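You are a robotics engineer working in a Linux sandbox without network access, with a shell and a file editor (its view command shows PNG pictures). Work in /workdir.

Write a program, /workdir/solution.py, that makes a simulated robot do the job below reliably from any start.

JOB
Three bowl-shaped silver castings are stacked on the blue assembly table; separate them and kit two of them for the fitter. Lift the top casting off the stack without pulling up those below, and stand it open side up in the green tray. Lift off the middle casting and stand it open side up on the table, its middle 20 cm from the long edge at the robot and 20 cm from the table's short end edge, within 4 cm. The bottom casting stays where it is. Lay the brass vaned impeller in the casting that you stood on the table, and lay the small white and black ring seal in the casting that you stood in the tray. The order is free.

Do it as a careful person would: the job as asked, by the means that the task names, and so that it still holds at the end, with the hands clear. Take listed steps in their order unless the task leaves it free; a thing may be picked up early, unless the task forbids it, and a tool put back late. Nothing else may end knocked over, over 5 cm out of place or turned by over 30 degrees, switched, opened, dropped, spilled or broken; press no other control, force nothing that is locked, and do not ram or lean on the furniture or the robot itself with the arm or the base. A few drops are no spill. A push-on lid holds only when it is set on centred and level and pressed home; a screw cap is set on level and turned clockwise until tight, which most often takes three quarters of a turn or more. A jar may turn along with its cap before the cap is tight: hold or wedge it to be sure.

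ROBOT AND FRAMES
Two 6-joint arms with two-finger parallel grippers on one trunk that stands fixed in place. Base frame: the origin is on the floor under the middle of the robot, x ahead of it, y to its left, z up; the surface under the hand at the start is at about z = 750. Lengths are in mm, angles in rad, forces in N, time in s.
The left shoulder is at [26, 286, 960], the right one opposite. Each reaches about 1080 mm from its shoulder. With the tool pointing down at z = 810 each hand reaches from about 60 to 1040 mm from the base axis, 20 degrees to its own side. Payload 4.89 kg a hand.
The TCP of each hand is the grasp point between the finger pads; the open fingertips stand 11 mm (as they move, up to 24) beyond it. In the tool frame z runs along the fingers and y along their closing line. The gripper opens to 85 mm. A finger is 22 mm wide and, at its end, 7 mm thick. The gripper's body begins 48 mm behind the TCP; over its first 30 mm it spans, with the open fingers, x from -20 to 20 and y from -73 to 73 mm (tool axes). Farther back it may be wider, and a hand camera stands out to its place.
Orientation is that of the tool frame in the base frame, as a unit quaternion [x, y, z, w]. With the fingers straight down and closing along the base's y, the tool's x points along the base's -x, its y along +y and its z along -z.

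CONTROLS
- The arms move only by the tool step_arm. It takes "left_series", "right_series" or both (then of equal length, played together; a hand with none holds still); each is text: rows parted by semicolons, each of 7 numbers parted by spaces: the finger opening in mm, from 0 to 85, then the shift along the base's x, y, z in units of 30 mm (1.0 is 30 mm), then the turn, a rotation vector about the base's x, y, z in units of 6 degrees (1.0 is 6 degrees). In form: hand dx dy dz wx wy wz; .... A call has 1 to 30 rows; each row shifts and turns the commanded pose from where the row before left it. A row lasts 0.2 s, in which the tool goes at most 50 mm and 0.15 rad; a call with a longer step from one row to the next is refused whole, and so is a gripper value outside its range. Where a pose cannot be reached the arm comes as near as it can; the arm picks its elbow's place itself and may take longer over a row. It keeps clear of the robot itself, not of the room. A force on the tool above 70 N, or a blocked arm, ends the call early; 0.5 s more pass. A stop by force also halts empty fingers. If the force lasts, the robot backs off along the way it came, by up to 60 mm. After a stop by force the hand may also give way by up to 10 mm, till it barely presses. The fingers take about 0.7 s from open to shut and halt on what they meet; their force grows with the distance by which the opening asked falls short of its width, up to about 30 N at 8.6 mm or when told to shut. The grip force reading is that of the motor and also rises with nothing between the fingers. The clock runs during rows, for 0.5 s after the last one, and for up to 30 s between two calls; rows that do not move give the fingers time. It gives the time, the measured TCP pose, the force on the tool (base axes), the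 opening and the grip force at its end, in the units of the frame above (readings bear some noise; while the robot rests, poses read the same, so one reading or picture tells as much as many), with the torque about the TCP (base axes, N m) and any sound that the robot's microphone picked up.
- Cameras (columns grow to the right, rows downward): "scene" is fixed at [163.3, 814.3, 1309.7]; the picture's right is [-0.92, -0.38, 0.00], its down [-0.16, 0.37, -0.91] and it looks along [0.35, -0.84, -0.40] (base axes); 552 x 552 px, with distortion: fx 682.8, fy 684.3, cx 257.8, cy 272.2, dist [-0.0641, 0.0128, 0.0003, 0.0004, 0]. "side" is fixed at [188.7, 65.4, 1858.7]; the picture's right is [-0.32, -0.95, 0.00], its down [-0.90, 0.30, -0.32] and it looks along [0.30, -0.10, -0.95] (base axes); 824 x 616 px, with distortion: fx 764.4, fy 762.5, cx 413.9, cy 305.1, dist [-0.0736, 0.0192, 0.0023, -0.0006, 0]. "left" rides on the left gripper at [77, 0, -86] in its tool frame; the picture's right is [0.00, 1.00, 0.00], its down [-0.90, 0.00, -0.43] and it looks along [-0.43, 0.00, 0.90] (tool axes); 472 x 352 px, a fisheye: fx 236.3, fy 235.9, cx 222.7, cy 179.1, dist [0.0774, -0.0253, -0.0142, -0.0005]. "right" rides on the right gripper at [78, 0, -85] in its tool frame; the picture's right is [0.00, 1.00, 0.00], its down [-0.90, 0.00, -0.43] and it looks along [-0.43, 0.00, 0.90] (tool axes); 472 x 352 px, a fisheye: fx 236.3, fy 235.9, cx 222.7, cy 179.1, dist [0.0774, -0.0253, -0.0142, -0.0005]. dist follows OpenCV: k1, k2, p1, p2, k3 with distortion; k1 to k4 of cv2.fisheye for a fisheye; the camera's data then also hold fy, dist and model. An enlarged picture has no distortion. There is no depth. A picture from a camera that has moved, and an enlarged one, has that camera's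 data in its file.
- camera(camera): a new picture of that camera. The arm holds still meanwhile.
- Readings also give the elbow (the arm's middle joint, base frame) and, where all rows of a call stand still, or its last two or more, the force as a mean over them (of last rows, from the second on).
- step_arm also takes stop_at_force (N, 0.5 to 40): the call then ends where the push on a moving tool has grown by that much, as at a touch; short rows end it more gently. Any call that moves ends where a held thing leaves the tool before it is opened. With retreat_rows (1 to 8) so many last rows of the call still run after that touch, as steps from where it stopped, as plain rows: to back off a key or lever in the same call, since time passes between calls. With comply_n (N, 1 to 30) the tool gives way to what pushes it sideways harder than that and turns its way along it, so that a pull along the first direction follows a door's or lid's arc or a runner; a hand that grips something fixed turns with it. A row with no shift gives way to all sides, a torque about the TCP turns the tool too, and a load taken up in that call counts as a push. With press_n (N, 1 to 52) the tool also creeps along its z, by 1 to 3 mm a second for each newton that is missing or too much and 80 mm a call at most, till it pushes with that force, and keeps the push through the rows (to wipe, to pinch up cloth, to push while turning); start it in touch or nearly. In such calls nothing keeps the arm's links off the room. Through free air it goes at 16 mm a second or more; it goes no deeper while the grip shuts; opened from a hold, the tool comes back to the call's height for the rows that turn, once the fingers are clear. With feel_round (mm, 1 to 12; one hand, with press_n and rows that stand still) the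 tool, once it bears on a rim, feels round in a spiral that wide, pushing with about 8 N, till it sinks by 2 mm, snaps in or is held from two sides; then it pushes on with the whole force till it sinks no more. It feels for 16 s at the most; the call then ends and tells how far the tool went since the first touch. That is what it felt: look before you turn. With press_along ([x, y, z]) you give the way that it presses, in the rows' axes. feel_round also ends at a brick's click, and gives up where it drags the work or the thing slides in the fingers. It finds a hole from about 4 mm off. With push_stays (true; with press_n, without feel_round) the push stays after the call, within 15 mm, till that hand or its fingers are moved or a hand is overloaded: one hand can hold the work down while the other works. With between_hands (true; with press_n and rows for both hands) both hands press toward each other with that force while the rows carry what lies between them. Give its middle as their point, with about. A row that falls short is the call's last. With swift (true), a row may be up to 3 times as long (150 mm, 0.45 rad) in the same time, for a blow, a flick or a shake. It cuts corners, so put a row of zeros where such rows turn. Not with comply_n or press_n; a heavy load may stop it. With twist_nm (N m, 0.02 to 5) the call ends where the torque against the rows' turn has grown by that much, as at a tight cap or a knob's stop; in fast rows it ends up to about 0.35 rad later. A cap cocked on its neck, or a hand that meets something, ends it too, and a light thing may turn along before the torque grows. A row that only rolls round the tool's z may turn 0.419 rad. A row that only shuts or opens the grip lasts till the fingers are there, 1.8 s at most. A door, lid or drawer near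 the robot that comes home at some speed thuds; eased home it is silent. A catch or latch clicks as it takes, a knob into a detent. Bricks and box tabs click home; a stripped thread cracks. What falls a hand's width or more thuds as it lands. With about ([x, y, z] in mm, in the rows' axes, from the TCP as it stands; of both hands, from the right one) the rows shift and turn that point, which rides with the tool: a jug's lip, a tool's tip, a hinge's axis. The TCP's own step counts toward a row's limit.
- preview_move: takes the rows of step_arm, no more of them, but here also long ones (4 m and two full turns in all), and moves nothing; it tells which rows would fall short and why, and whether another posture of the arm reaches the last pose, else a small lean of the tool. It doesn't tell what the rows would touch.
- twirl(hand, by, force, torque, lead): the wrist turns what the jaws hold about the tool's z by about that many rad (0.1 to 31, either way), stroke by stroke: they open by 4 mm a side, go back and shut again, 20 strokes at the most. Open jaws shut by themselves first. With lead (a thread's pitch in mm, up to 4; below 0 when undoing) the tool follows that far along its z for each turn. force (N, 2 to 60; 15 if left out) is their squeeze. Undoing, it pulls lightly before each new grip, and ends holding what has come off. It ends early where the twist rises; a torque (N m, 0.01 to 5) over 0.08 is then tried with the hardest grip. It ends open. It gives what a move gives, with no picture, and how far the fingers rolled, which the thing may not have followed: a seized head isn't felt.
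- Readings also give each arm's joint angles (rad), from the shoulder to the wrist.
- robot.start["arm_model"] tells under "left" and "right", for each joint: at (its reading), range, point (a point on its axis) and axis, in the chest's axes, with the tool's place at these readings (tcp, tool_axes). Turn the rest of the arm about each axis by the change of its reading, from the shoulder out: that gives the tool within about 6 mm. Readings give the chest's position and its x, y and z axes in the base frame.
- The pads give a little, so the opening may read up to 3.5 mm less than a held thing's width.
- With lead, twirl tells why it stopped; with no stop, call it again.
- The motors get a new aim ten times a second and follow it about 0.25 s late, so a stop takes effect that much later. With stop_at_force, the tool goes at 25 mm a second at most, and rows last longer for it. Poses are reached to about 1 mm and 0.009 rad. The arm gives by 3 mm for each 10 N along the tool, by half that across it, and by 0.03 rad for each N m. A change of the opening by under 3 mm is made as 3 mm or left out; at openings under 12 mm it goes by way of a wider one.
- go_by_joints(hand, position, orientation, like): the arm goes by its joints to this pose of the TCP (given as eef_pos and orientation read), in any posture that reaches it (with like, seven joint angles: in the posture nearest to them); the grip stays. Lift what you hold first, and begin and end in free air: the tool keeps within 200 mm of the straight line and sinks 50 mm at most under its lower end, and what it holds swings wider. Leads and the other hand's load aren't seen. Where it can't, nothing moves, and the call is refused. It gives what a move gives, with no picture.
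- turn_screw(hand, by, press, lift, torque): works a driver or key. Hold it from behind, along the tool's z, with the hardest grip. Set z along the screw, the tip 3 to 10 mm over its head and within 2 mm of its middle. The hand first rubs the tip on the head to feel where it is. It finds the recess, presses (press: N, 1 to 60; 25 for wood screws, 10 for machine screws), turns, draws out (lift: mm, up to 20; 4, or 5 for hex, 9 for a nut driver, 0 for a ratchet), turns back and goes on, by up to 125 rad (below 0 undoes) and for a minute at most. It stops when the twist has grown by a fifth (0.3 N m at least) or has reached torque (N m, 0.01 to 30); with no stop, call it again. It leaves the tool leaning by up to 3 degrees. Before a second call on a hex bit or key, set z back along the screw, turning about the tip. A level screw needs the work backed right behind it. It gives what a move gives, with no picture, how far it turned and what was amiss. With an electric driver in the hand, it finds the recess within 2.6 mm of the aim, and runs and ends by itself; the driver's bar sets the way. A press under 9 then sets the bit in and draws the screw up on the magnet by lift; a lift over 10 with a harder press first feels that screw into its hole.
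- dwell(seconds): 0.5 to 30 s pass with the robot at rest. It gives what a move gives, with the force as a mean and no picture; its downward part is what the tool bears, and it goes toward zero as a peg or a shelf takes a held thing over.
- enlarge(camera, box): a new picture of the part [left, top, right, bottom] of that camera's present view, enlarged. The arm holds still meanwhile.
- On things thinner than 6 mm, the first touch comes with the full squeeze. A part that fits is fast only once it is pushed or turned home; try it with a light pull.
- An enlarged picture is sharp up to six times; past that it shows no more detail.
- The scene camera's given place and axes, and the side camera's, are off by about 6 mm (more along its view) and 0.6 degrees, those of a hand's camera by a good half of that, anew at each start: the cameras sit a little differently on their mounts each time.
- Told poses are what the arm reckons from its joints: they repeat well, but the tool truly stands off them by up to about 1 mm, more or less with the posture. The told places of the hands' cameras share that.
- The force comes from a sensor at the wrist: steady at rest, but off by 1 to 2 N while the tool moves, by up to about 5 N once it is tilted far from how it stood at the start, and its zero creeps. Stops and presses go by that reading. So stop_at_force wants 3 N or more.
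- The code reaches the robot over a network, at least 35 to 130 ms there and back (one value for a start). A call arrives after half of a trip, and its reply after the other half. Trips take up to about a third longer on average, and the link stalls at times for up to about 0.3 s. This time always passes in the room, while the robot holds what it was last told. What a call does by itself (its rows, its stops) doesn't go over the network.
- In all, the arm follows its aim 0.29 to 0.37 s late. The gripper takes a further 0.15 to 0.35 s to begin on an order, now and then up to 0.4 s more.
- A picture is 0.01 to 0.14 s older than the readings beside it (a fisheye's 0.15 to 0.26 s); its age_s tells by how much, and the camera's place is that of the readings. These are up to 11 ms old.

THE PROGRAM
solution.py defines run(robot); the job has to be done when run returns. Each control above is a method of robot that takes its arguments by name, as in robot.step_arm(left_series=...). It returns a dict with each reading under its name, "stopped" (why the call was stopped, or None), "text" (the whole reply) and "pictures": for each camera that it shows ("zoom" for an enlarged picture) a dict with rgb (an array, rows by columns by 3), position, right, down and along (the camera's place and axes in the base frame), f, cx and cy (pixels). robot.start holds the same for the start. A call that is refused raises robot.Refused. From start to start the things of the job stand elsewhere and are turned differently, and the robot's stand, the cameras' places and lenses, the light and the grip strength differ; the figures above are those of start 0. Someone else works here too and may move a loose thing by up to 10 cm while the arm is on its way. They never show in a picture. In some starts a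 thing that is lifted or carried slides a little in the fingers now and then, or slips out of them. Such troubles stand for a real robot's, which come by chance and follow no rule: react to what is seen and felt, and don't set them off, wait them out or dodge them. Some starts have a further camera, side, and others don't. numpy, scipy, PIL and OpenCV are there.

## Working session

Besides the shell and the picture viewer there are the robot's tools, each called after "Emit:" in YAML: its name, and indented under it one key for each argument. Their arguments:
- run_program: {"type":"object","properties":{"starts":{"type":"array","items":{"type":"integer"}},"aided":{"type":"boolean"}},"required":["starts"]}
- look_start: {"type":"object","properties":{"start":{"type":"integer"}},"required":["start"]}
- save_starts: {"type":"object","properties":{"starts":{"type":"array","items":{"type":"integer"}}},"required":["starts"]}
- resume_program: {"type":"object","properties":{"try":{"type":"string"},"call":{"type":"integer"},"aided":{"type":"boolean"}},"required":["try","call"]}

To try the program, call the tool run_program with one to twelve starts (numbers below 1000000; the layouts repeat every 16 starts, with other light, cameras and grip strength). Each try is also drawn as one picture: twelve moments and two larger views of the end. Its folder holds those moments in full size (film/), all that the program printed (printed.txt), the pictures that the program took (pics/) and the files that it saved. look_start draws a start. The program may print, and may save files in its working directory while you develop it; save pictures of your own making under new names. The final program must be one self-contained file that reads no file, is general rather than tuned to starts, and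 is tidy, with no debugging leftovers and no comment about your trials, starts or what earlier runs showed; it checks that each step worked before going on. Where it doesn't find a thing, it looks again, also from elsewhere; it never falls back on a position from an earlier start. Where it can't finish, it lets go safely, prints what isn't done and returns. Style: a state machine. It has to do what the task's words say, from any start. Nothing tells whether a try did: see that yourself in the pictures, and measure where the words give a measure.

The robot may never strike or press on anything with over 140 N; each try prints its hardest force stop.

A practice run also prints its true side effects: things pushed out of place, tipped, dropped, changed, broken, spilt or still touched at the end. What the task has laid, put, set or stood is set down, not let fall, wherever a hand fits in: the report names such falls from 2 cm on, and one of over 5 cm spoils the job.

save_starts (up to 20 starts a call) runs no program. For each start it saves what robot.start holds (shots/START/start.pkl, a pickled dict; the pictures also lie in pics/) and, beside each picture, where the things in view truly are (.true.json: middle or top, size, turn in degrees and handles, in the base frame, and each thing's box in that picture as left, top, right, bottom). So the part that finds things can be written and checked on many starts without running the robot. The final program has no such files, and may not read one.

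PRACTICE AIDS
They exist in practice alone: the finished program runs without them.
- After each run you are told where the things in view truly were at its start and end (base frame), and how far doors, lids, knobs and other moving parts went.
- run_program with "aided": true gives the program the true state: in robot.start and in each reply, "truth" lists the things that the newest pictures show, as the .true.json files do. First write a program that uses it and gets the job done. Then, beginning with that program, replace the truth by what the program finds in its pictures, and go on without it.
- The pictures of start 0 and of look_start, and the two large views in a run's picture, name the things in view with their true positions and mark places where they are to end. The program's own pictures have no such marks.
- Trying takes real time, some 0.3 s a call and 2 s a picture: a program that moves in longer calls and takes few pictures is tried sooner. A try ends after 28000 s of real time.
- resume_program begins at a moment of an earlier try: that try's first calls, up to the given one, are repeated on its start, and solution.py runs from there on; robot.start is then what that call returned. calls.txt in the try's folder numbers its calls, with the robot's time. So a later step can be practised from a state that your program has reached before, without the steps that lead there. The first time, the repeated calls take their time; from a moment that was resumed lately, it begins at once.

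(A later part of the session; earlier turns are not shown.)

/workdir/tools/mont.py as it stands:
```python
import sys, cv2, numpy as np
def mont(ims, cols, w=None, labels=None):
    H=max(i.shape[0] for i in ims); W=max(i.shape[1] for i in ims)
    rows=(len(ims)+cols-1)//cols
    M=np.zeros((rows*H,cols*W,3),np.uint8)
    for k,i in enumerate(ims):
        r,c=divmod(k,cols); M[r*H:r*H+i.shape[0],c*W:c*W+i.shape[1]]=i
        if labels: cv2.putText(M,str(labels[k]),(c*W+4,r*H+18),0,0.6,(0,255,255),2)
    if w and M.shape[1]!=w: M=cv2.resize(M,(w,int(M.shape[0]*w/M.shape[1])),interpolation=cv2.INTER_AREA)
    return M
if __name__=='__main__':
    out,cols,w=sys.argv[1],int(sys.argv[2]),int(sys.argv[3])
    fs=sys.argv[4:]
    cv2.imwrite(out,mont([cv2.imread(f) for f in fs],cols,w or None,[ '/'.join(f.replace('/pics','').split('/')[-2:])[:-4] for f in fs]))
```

View /workdir/v/a.png

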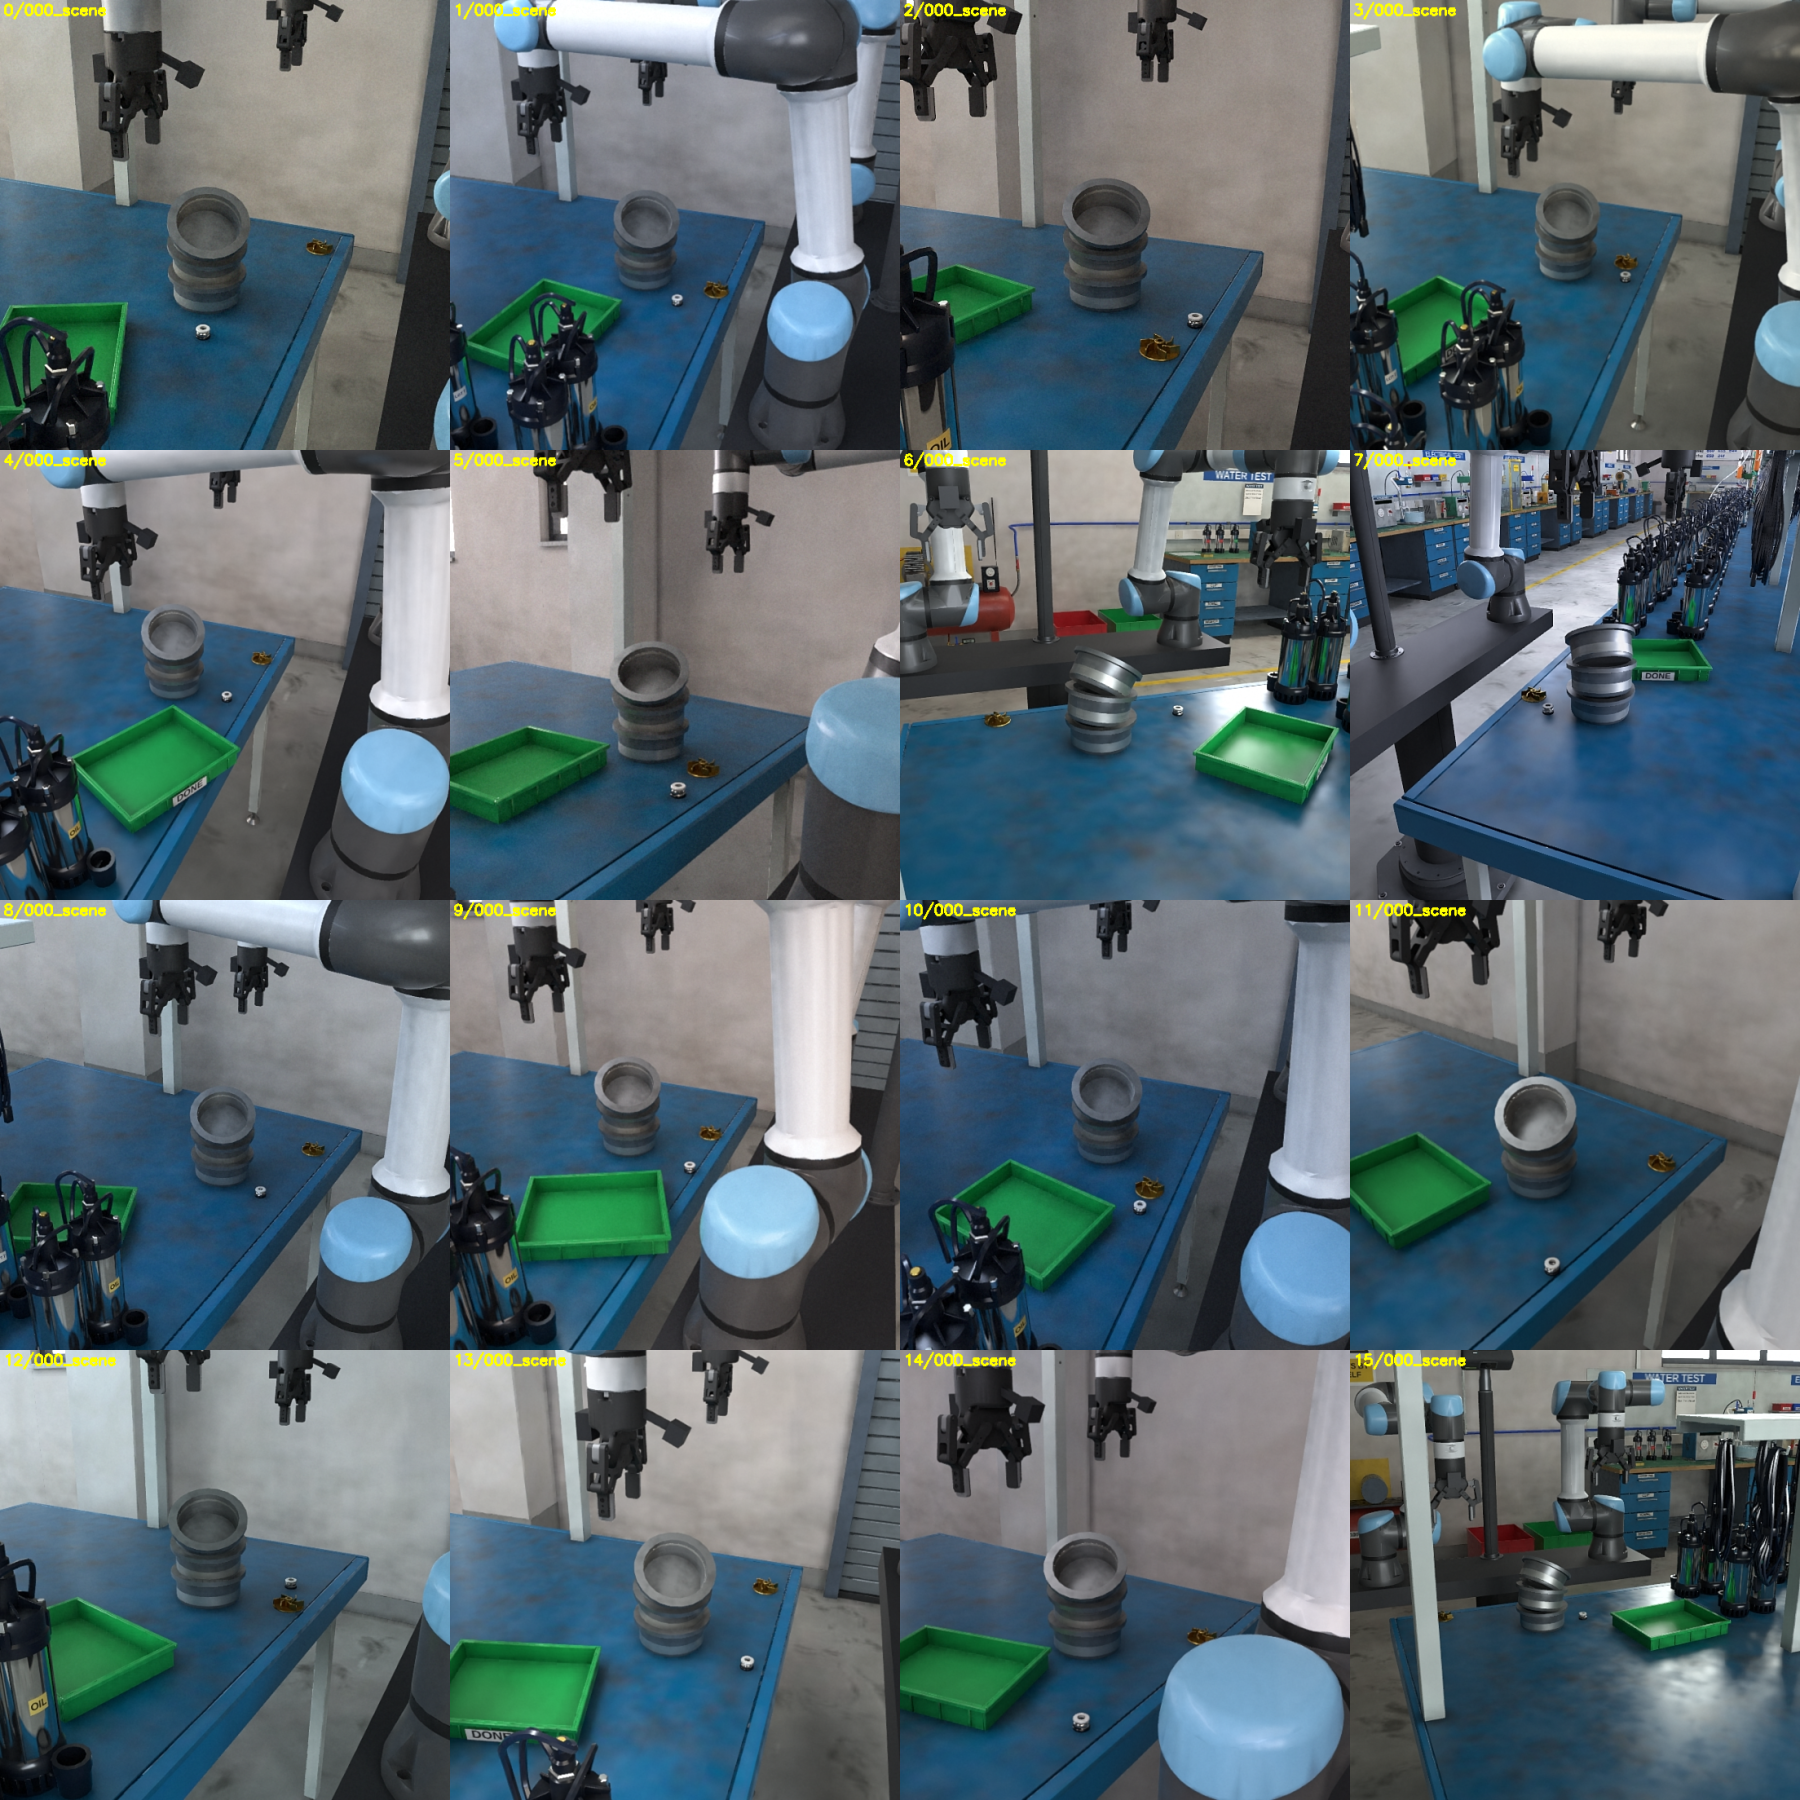

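View /workdir/v/b.png

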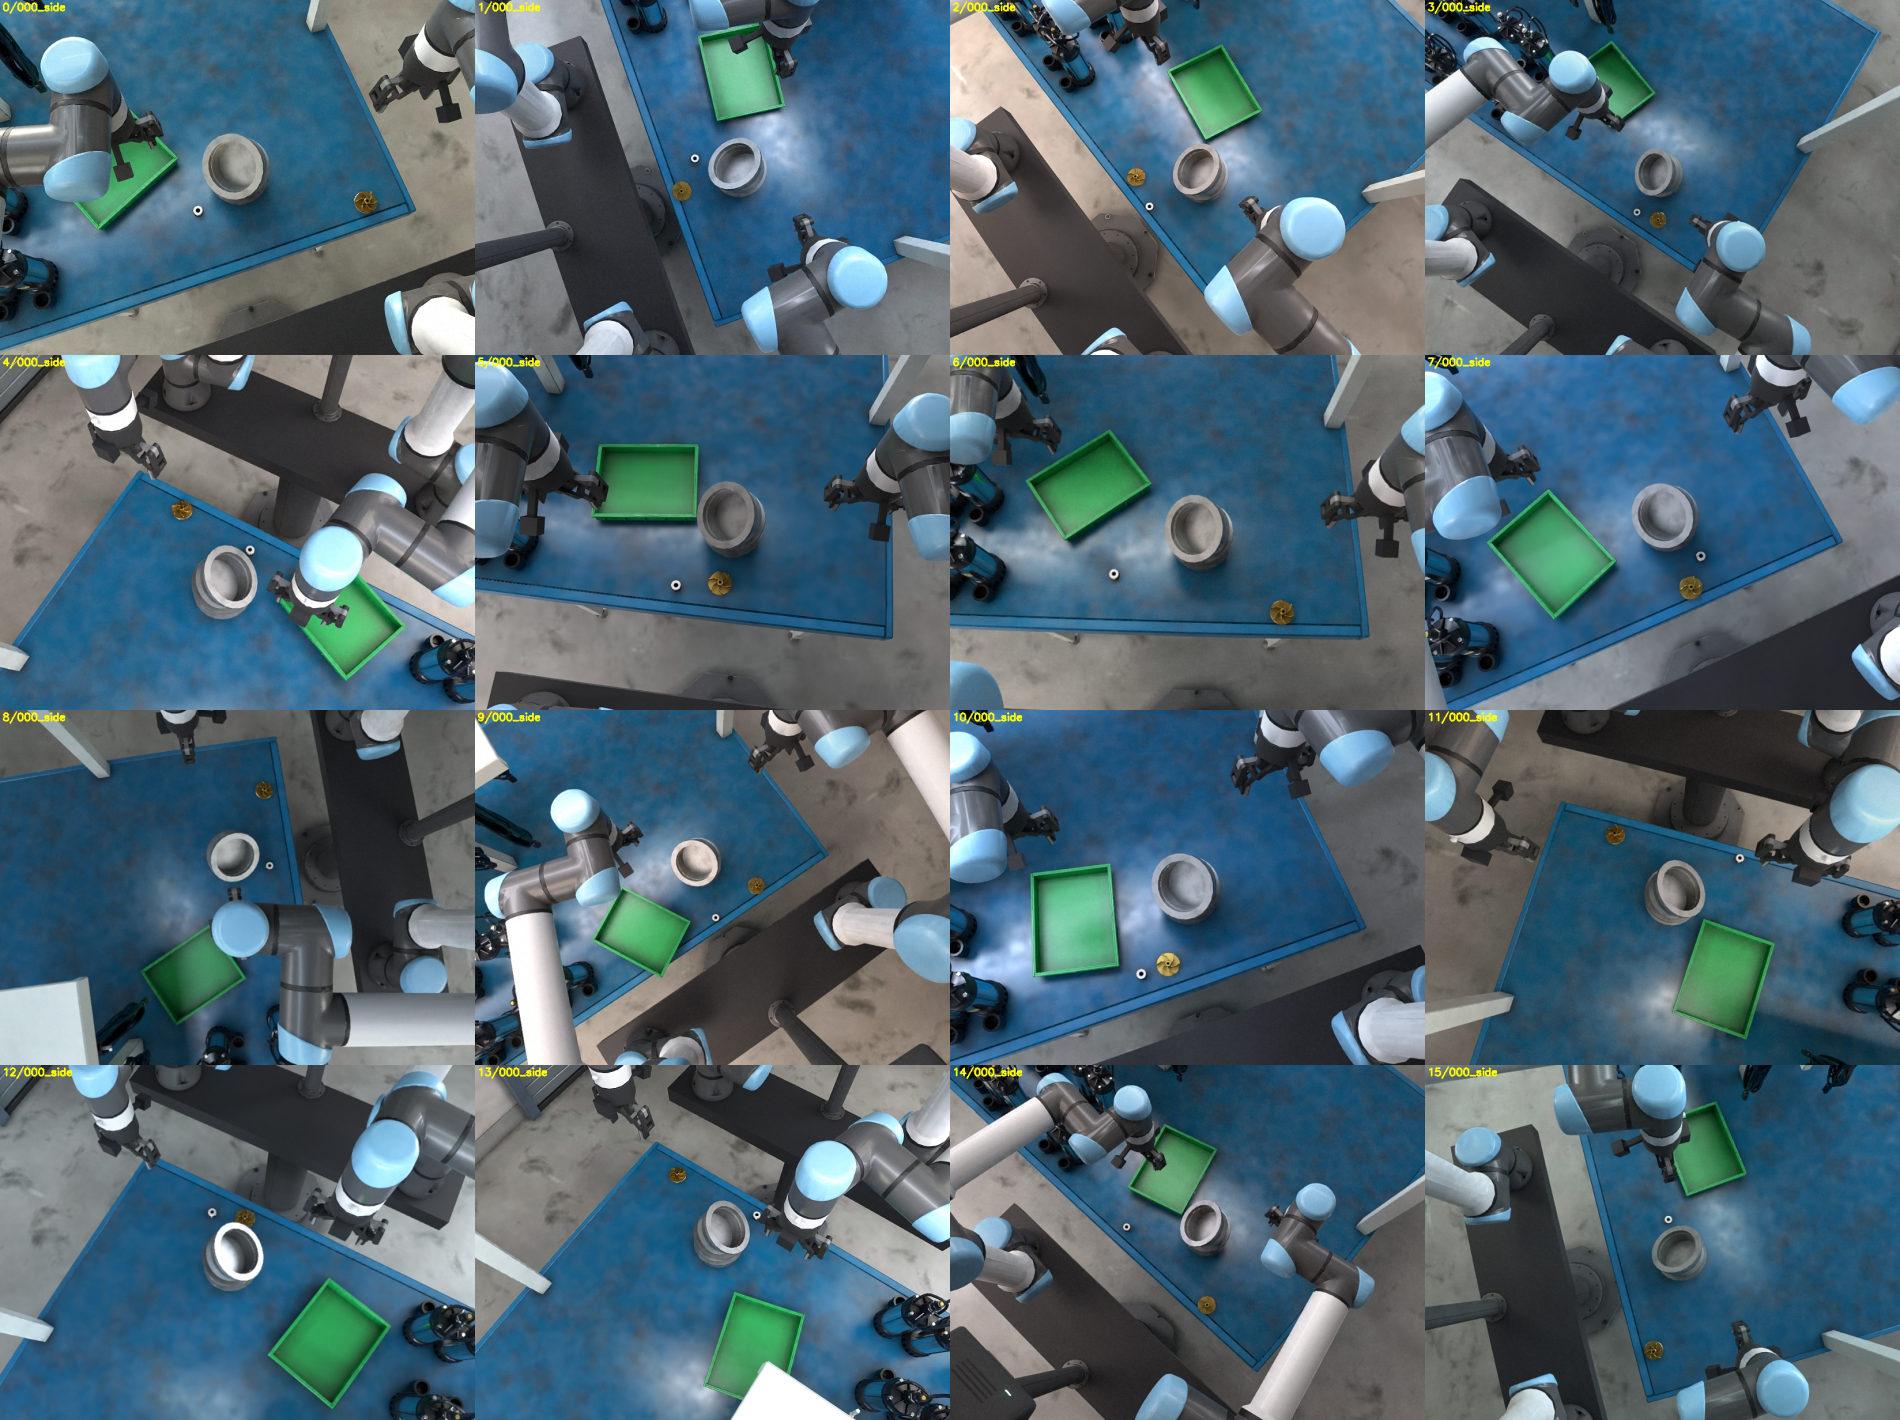

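```bash
cd /workdir; python3 tools/mont.py v/a.png 4 0 $(for s in 0 1 2 3 4 5 6 7; do echo shots/$s/pics/000_right.png shots/$s/pics/000_left.png; done); python3 - <<'E'
import cv2,json
from tools.mont import mont
ims=[]
for s,c in [(6,'scene'),(7,'scene'),(2,'scene'),(15,'scene'),(14,'scene'),(0,'side')]:
    im=cv2.imread(f'shots/{s}/pics/000_{c}.png')
    b=[t['box'] for t in json.load(open(f'shots/{s}/pics/000_{c}.true.json'))['things'] if t['name']=='volute casting' and 'box' in t]
    x0=min(a[0] for a in b);y0=min(a[1] for a in b);x1=max(a[2] for a in b);y1=max(a[3] for a in b)
    cx,cy=(x0+x1)//2,(y0+y1)//2; r=int(max(x1-x0,y1-y0)*0.6)+5
    ims.append(cv2.resize(im[cy-r:cy+r,cx-r:cx+r],(600,600),interpolation=cv2.INTER_CUBIC))
cv2.imwrite('v/b.png',mont(ims,3))
E
```

```text
(no output)
```

View /workdir/v/a.png

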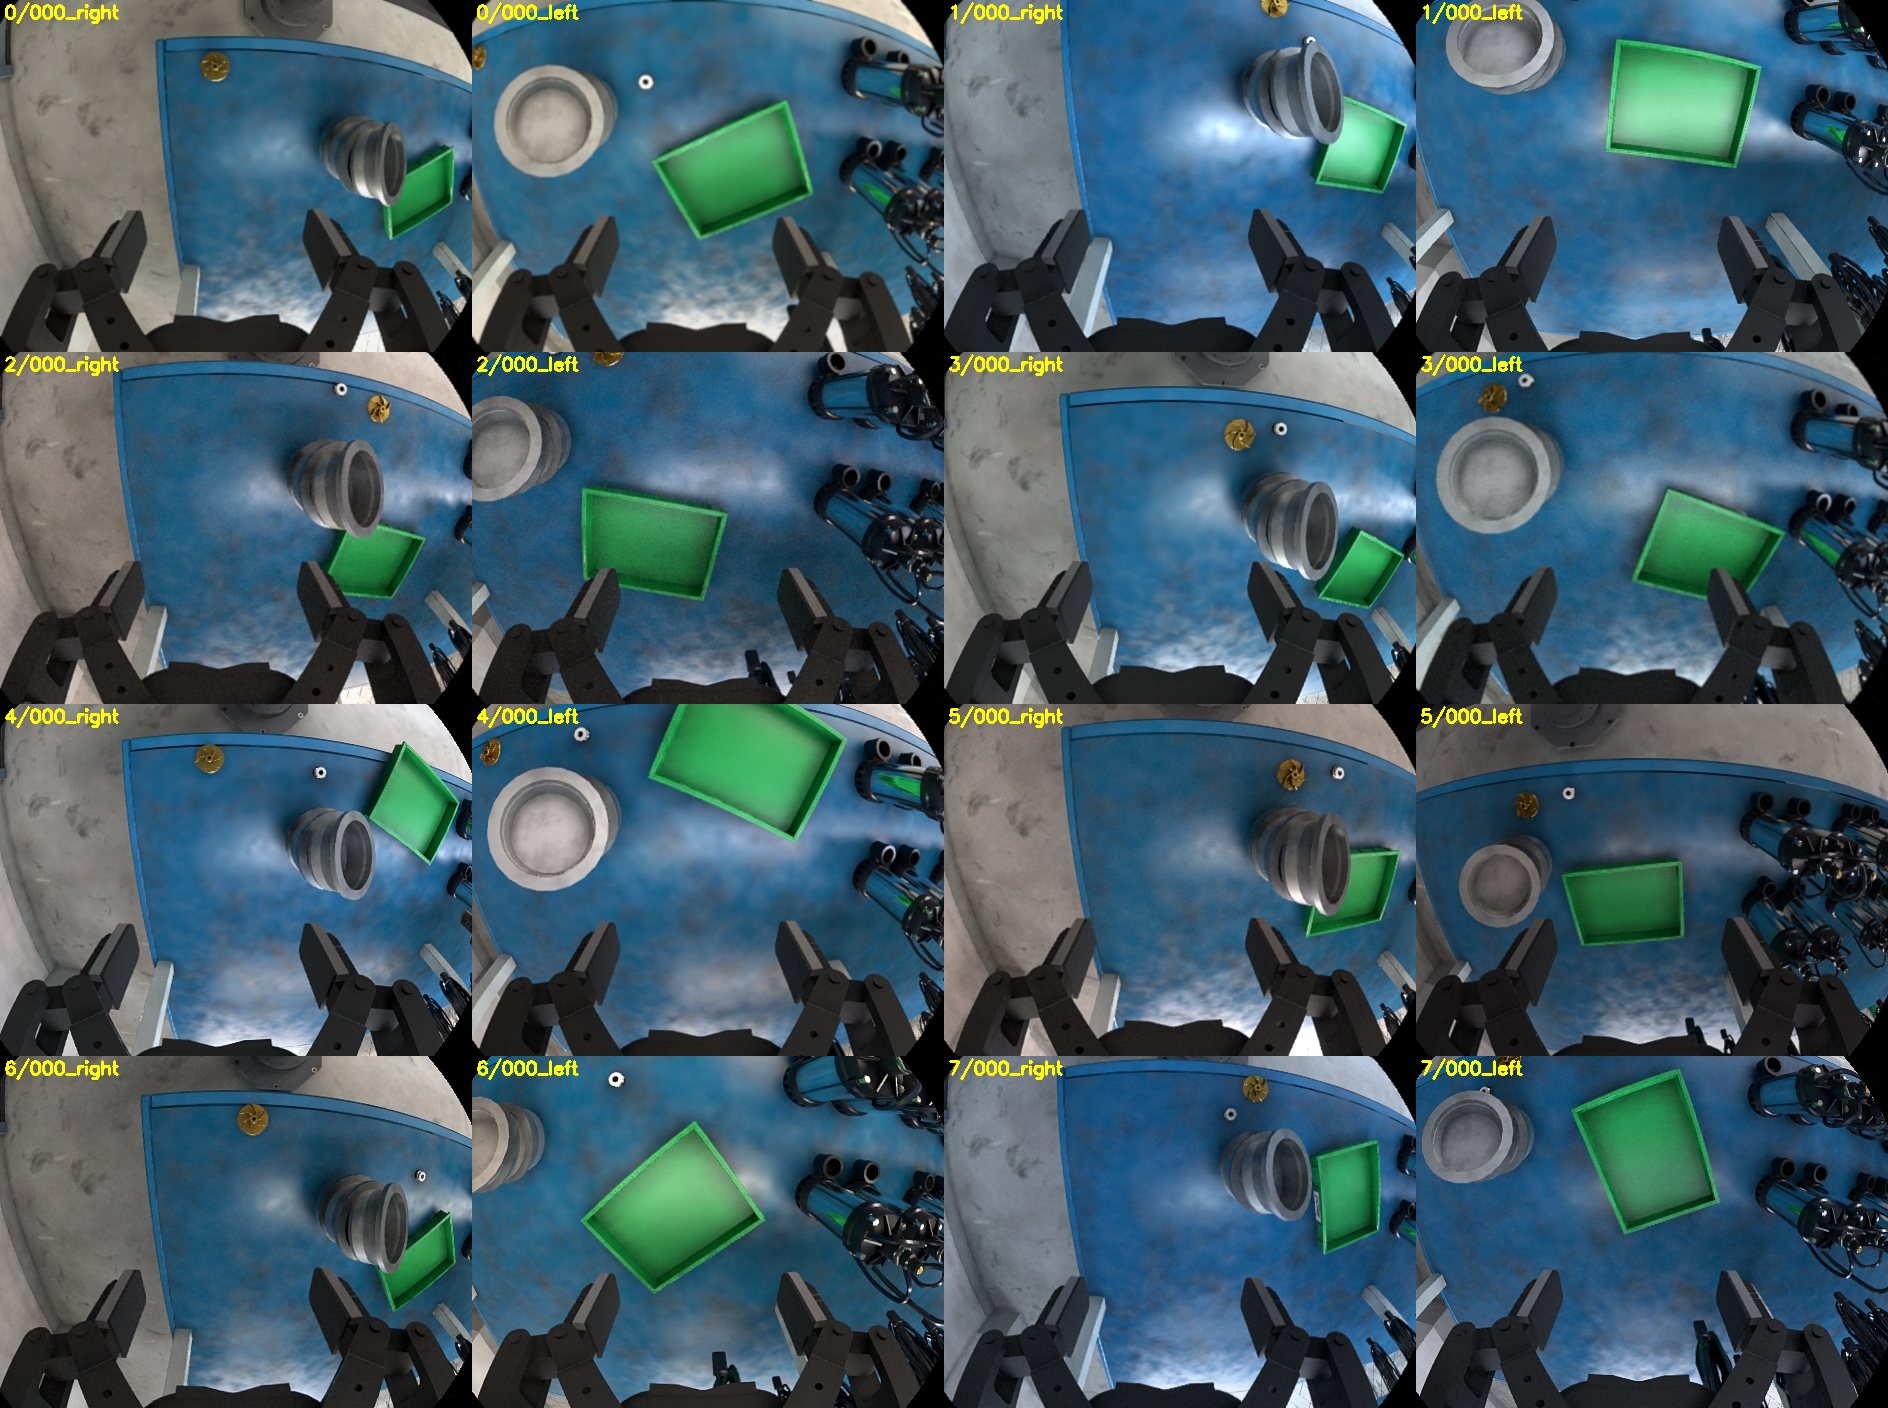

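View /workdir/v/b.png

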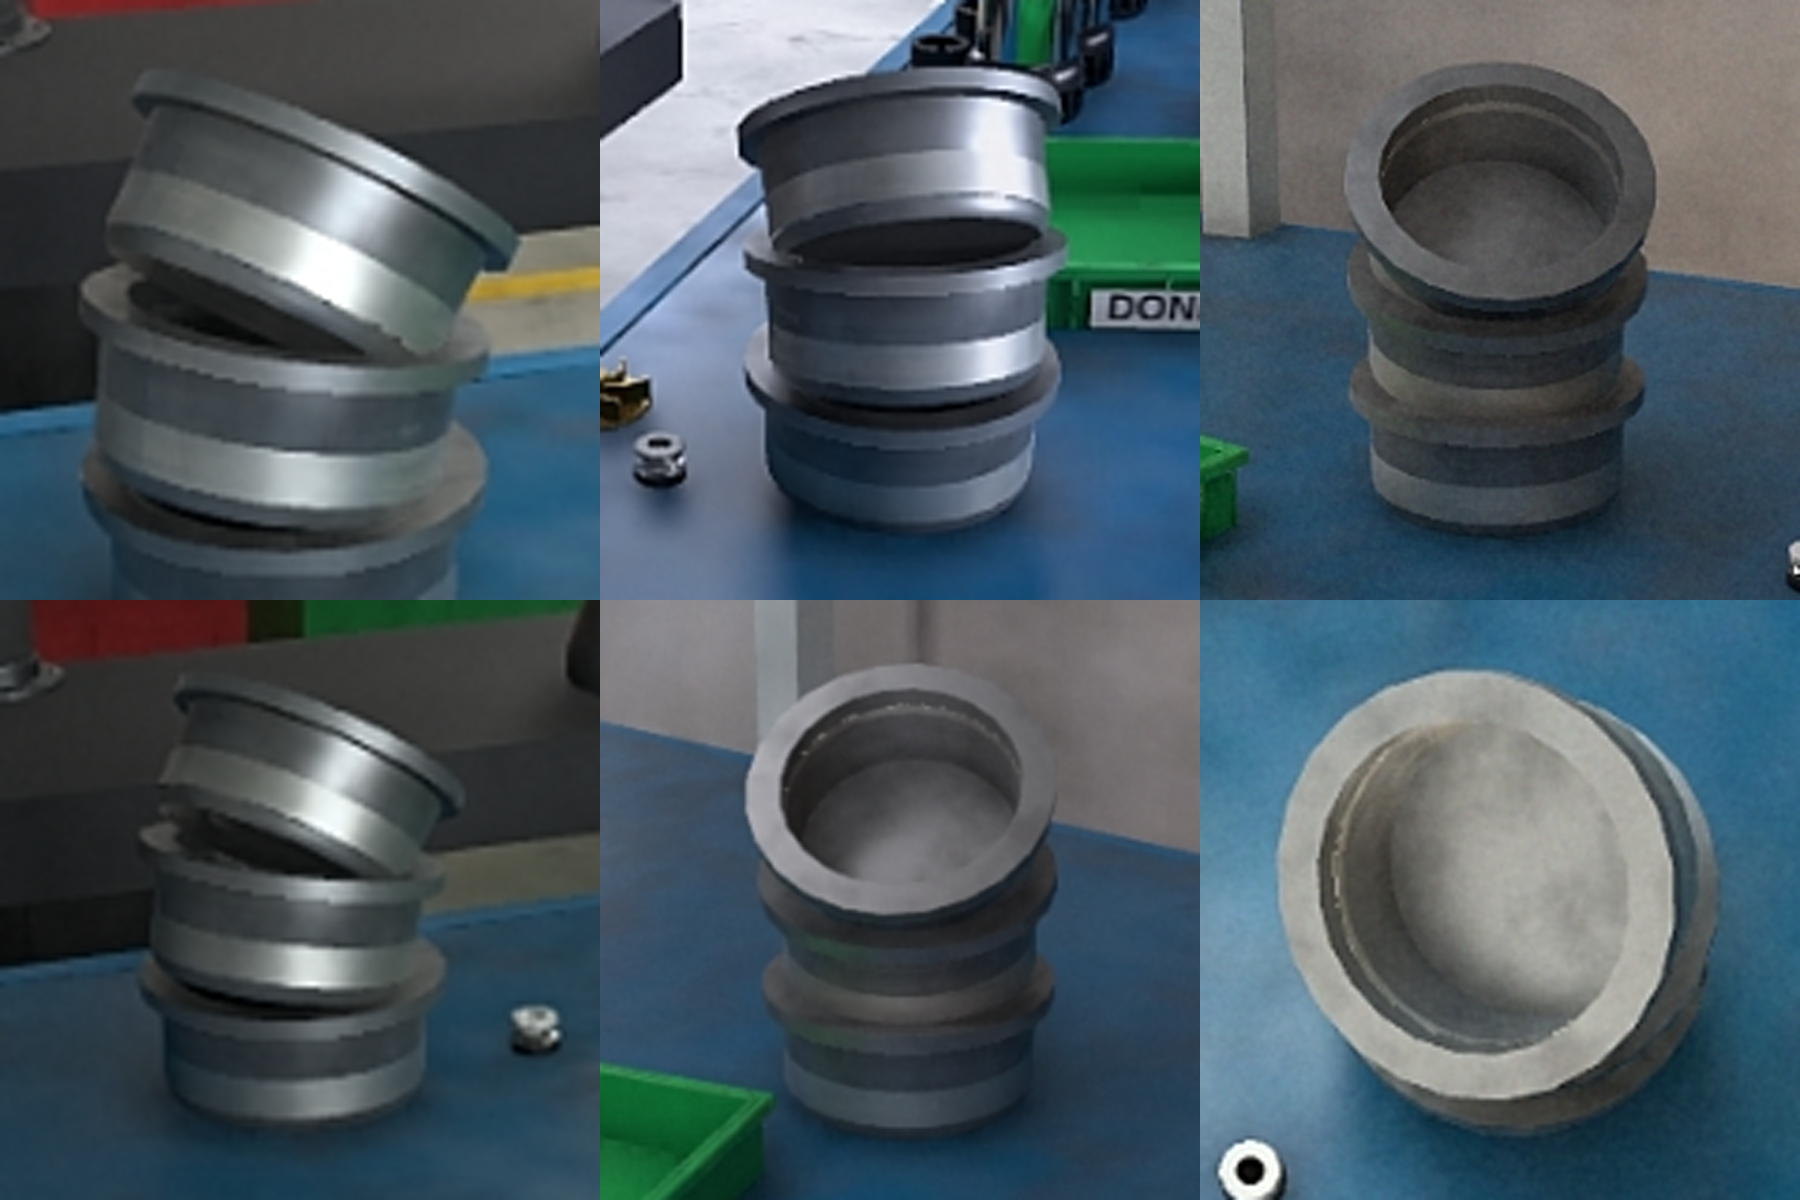

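```bash
cd /workdir; cat > tools/common.py <<'E'
import time, pickle
import numpy as np, cv2
from scipy.spatial.transform import Rotation as Rot
np.set_printoptions(precision=2,suppress=True,linewidth=160)
def unit(v):
    v=np.asarray(v,float); return v/np.linalg.norm(v)
def frame(z,x):
    z=unit(z); x=np.asarray(x,float); x=unit(x-z*(x@z)); return np.column_stack([x,np.cross(z,x),z])
DOWN=frame([0,0,-1],[-1,0,0])
class Bot:
    def __init__(s,robot):
        s.r=robot; s.last=robot.start; s.open={'left':85,'right':85}; s.n=0
    def pose(s,h):
        return np.array(s.last[h+'_eef_pos'],float),Rot.from_quat(s.last[h+'_orientation']).as_matrix()
    def rows(s,h,p,R,grip,step,ang,p0=None,R0=None):
        if p0 is None: p0,R0=s.pose(h)
        d=np.asarray(p,float)-p0; w=Rot.from_matrix(R@R0.T).as_rotvec()
        n=int(max(1,np.ceil(np.linalg.norm(d)/step),np.ceil(np.linalg.norm(w)/ang)))
        return [[grip,*(d/n/30),*(np.degrees(w)/n/6)]]*n
    def play(s,h,rows,**k):
        for i in range(0,len(rows),30):
            t=time.time()
            s.last=s.r.step_arm(**{h+'_series':'; '.join(' '.join('%.4f'%v for v in r) for r in rows[i:i+30])},**k)
            s.show(h,'%.1fs'%(time.time()-t))
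            if s.last['stopped']: break
        return s.last
    def show(s,h,tag=''):
        l=s.last; p,R=s.pose(h)
        print(h,'t',l['time'],p,'z',R[:,2],'x',R[:,0],'F',l[h+'_contact_force'],'T',l[h+'_torque'],'gap',l[h+'_finger_gap'],l[h+'_gripper_force'],l['stopped'],list(l.get('pictures',{})),tag)
    def move(s,h,p,R=None,grip=None,step=40,ang=0.13,**k):
        if grip is not None: s.open[h]=grip
        if R is None: R=s.pose(h)[1]
        return s.play(h,s.rows(h,p,R,s.open[h],step,ang),**k)
    def grip(s,h,g,n=2,**k):
        s.open[h]=g; return s.play(h,[[g,0,0,0,0,0,0]]*n,**k)
    def save(s,rep,name):
        pickle.dump(rep,open(name+'.pkl','wb'))
        for c,p in rep['pictures'].items(): cv2.imwrite(f'{name}_{c}.png',p['rgb'][:,:,::-1])
def project(cam,P):
    d=np.asarray(P,float)-cam['position']
    x,y,z=d@cam['right'],d@cam['down'],d@cam['along']
    k=cam.get('dist'); m=cam.get('model')
    if m=='fisheye':
        r=np.hypot(x,y)+1e-9; t=np.arctan2(r,z); t2=t*t
        g=t*(1+t2*(k[0]+t2*(k[1]+t2*(k[2]+t2*k[3]))))/r; u,v=x*g,y*g
    else:
        u,v=x/z,y/z
        if k is not None:
            r2=u*u+v*v; g=1+r2*(k[0]+r2*(k[1]+r2*k[4]))
            u,v=u*g+2*k[2]*u*v+k[3]*(r2+2*u*u),v*g+k[2]*(r2+2*v*v)+2*k[3]*u*v
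    return np.stack([cam['cx']+cam['f']*u,cam['cy']+cam.get('fy',cam['f'])*v],-1)
def things(rep,name):
    return sorted([t for t in rep['truth'] if t['name']==name and 'centre' in t],key=lambda t:-t['centre'][2])
E
cat > tools/e1.py <<'E'
def run(robot):
    b=Bot(robot); st=robot.start
    print(st['truth'])
    top=np.array(things(st,'volute casting')[0]['centre'])
    imp=np.array(things(st,'brass impeller')[0]['centre'])
    seal=np.array(things(st,'shaft seal')[0]['centre'])
    def zoom(c,P,r,name):
        rep=robot.camera(camera=c); cam=rep['pictures'][c]; b.save(rep,name+'_full')
        u=project(cam,P); t=time.time()
        z=robot.enlarge(camera=c,box=[int(u[0]-r),int(u[1]-r),int(u[0]+r),int(u[1]+r)]); b.save(z,name)
        print(name,time.time()-t,z['text'],{k:(v if k!='rgb' else v.shape) for k,v in z['pictures']['zoom'].items()})
    r=b.move('right',imp+[0,0,100],DOWN); print(r['text']); print(r.keys())
    zoom('right',imp,50,'imp1')
    b.move('right',imp+[90,0,30],DOWN)
    b.move('right',imp+[0,0,30],DOWN)
    zoom('right',imp,80,'imp2')
    zoom('scene',imp,30,'imp3')
    b.move('right',imp+[0,0,300],DOWN)
    zoom('scene',seal,25,'seal1')
    zoom('scene',top-[0,0,50],100,'stack1')
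    ax=unit([-0.29,0.49,0.81])
    rim=top+31*ax
    R=frame(-ax,[-1,0,0])
    b.move('left',rim+ax*120,R)
    zoom('left',rim,110,'top1')
    # grasp at the high side
    hi=unit(np.array([0,0,1.])-ax*ax[2])
    out=unit(np.array([0,-1,0.])+ax*ax[1])
    R=frame(-ax,np.cross(-out,-ax)); print(R)
    g=rim+out*65.5
    b.move('left',g+ax*60,R,grip=55)
    zoom('left',rim,130,'top2')
    b.move('left',g-ax*12,R,stop_at_force=6)
    b.grip('left',0,3)
    b.save(robot.camera(camera='left'),'held0'); b.save(robot.camera(camera='scene'),'held0')
    p,_=b.pose('left')
    for i in range(4):
        b.move('left',b.pose('left')[0]+[0,0,10],step=5)
    zoom('scene',top,120,'held1')
    b.move('left',b.pose('left')[0]+[0,0,30],step=10)
    b.last=robot.dwell(seconds=1); b.show('left'); print(b.last['text'])
    R2=Rot.from_rotvec(unit(np.cross(ax,[0,0,1]))*np.arccos(ax[2])).as_matrix()@R
    b.move('left',b.pose('left')[0]+[0,0,0],R2,ang=0.07)
    b.last=robot.dwell(seconds=1); b.show('left')
    zoom('scene',top+[0,0,80],120,'held2')
    r=robot.camera(camera='left'); b.save(r,'held2'); print(things(r,'volute casting'))
    b.last=robot.dwell(seconds=10); b.show('left')
    r=robot.camera(camera='left'); b.save(r,'held3'); print(things(r,'volute casting'))
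E
cat tools/common.py tools/e1.py > solution.py
```

```text
(no output)
```

Emit:
run_program:
  starts: [0]
  aided: true

```text
start 0: the program ran to its end; ended at 40 s after 39 calls; force stops 0; side effects: casting is still touched; picture: runs/002_start0/film.png
truly, at the start (base frame, mm): volute casting middle [517.0, -45.0, 897.0], turned -96.0 degrees; finished tray top [654.0, 247.0, 754.0], turned 116.0 degrees; volute casting middle [522.0, -54.0, 841.0], turned -90.0 degrees; brass impeller middle [363.0, -347.0, 758.0], turned 146.0 degrees; shaft seal middle [476.0, 73.0, 759.0], turned 120.0 degrees; cable hank middle [815.0, 336.0, 1135.0], turned -90.0 degrees; finished tray middle [654.0, 247.0, 770.0], turned 116.0 degrees; volute casting middle [520.0, -50.0, 781.0], turned -90.0 degrees; cable hank middle [815.0, 461.0, 1155.0], turned -90.0 degrees; submersible pump middle [427.0, 489.0, 904.0], turned -84.0 degrees
truly, at the end (base frame, mm): volute casting middle [495.0, -37.0, 978.0], turned -80.0 degrees; volute casting middle [513.0, -50.0, 839.0], turned -80.0 degrees; line end top [550.0, -100.0, 750.0], turned -90.0 degrees; brass impeller middle [363.0, -347.0, 758.0], turned 146.0 degrees; shaft seal middle [476.0, 73.0, 759.0], turned 120.0 degrees; volute casting middle [514.0, -47.0, 781.0], turned -83.0 degrees
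.34] F [0.0, -0.2, -5.8] T [-0.19, -0.07, 0.03] gap 13.6 30.2 None [] 
time: 25.2
left_eef_pos: [500.5, -92.6, 1013.8]
left_orientation: [0.044, 0.952, -0.253, 0.167]
left_contact_force: [0.0, -0.2, -5.8]
left_mean force: [0.26, -0.15, -5.61]
left_torque: [-0.19, -0.07, 0.03]
left_finger_gap: 13.6
left_gripper_force: 30.2
left_joint angles: [0.565, 0.257, 0.0, 1.888, 2.709, 1.306, 0.548]
left_elbow: [147.0, 355.9, 1370.9]
right_eef_pos: [363.0, -346.8, 1058.0]
right_orientation: [0.0, 1.0, -0.002, 0.0]
right_contact_force: [-0.4, -0.8, -0.3]
right_mean force: [-0.39, -0.72, -0.27]
right_torque: [0.12, -0.06, 0.01]
right_finger_gap: 85.3
right_gripper_force: 0.0
right_joint angles: [-0.206, -0.515, 0.0, 2.162, 1.648, 1.573, -0.206]
right_elbow: [-144.1, -370.0, 1330.1]
chest position: [0.1, -0.3, 959.8]
chest axes: [[1.0, 0.0, -0.0001], [0.0, 1.0, 0.0], [0.0001, 0.0, 1.0]]
left t 27.7 [ 500.3  -92.5 1013.3] z [ 0.   -0.01 -1.  ] x [-1.    0.09 -0.  ] F [0.3, -0.3, -4.9] T [-0.18, 0.0, 0.02] gap 13.6 29.8 None [] 4.0s
left t 29.3 [ 500.4  -92.6 1013.9] z [-0. -0. -1.] x [-1.    0.09  0.  ] F [0.0, -0.1, -4.1] T [-0.21, -0.01, 0.01] gap 13.6 29.9 None [] 
held2 0.9831187725067139 2.29 times; it has an f, cx and cy of its own {'position': array([ 163.3,  814.3, 1309.7]), 'right': array([-0.92, -0.38,  0.  ]), 'down': array([-0.16,  0.37, -0.91]), 'along': array([ 0.35, -0.84, -0.4 ]), 'f': 1561.2, 'cx': 271.0, 'cy': 389.1, 'age_s': 0.091, 'rgb': (552, 552, 3)}
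[{'name': 'volute casting', 'centre': [496.0, -37.0, 978.0], 'size': [150.0, 150.0, 62.0], 'yaw': -80.0, 'tilt': 18, 'foot_top_z': [921.0, 1036.0]}, {'name': 'volute casting', 'centre': [513.0, -50.0, 839.0], 'size': [150.0, 150.0, 62.0], 'yaw': -80.0, 'tilt': 9, 'foot_top_z': [796.0, 883.0]}, {'name': 'volute casting', 'centre': [514.0, -47.0, 781.0], 'size': [150.0, 150.0, 62.0], 'yaw': -83.0, 'tilt': 0, 'foot_top_z': [750.0, 812.0]}]
left t 40.2 [ 500.4  -92.6 1013.9] z [-0. -0. -1.] x [-1.    0.09  0.  ] F [0.1, 0.2, -4.3] T [-0.24, -0.01, 0.0] gap 13.6 29.5 None [] 
[{'name': 'volute casting', 'centre': [495.0, -37.0, 978.0], 'size': [150.0, 150.0, 62.0], 'yaw': -80.0, 'tilt': 18, 'foot_top_z': [920.0, 1036.0]}, {'name': 'volute casting', 'centre': [513.0, -50.0, 839.0], 'size': [150.0, 150.0, 62.0], 'yaw': -80.0, 'tilt': 9, 'foot_top_z': [796.0, 883.0]}, {'name': 'volute casting', 'centre': [514.0, -47.0, 781.0], 'size': [150.0, 150.0, 62.0], 'yaw': -83.0, 'tilt': 0, 'foot_top_z': [750.0, 812.0]}]
```

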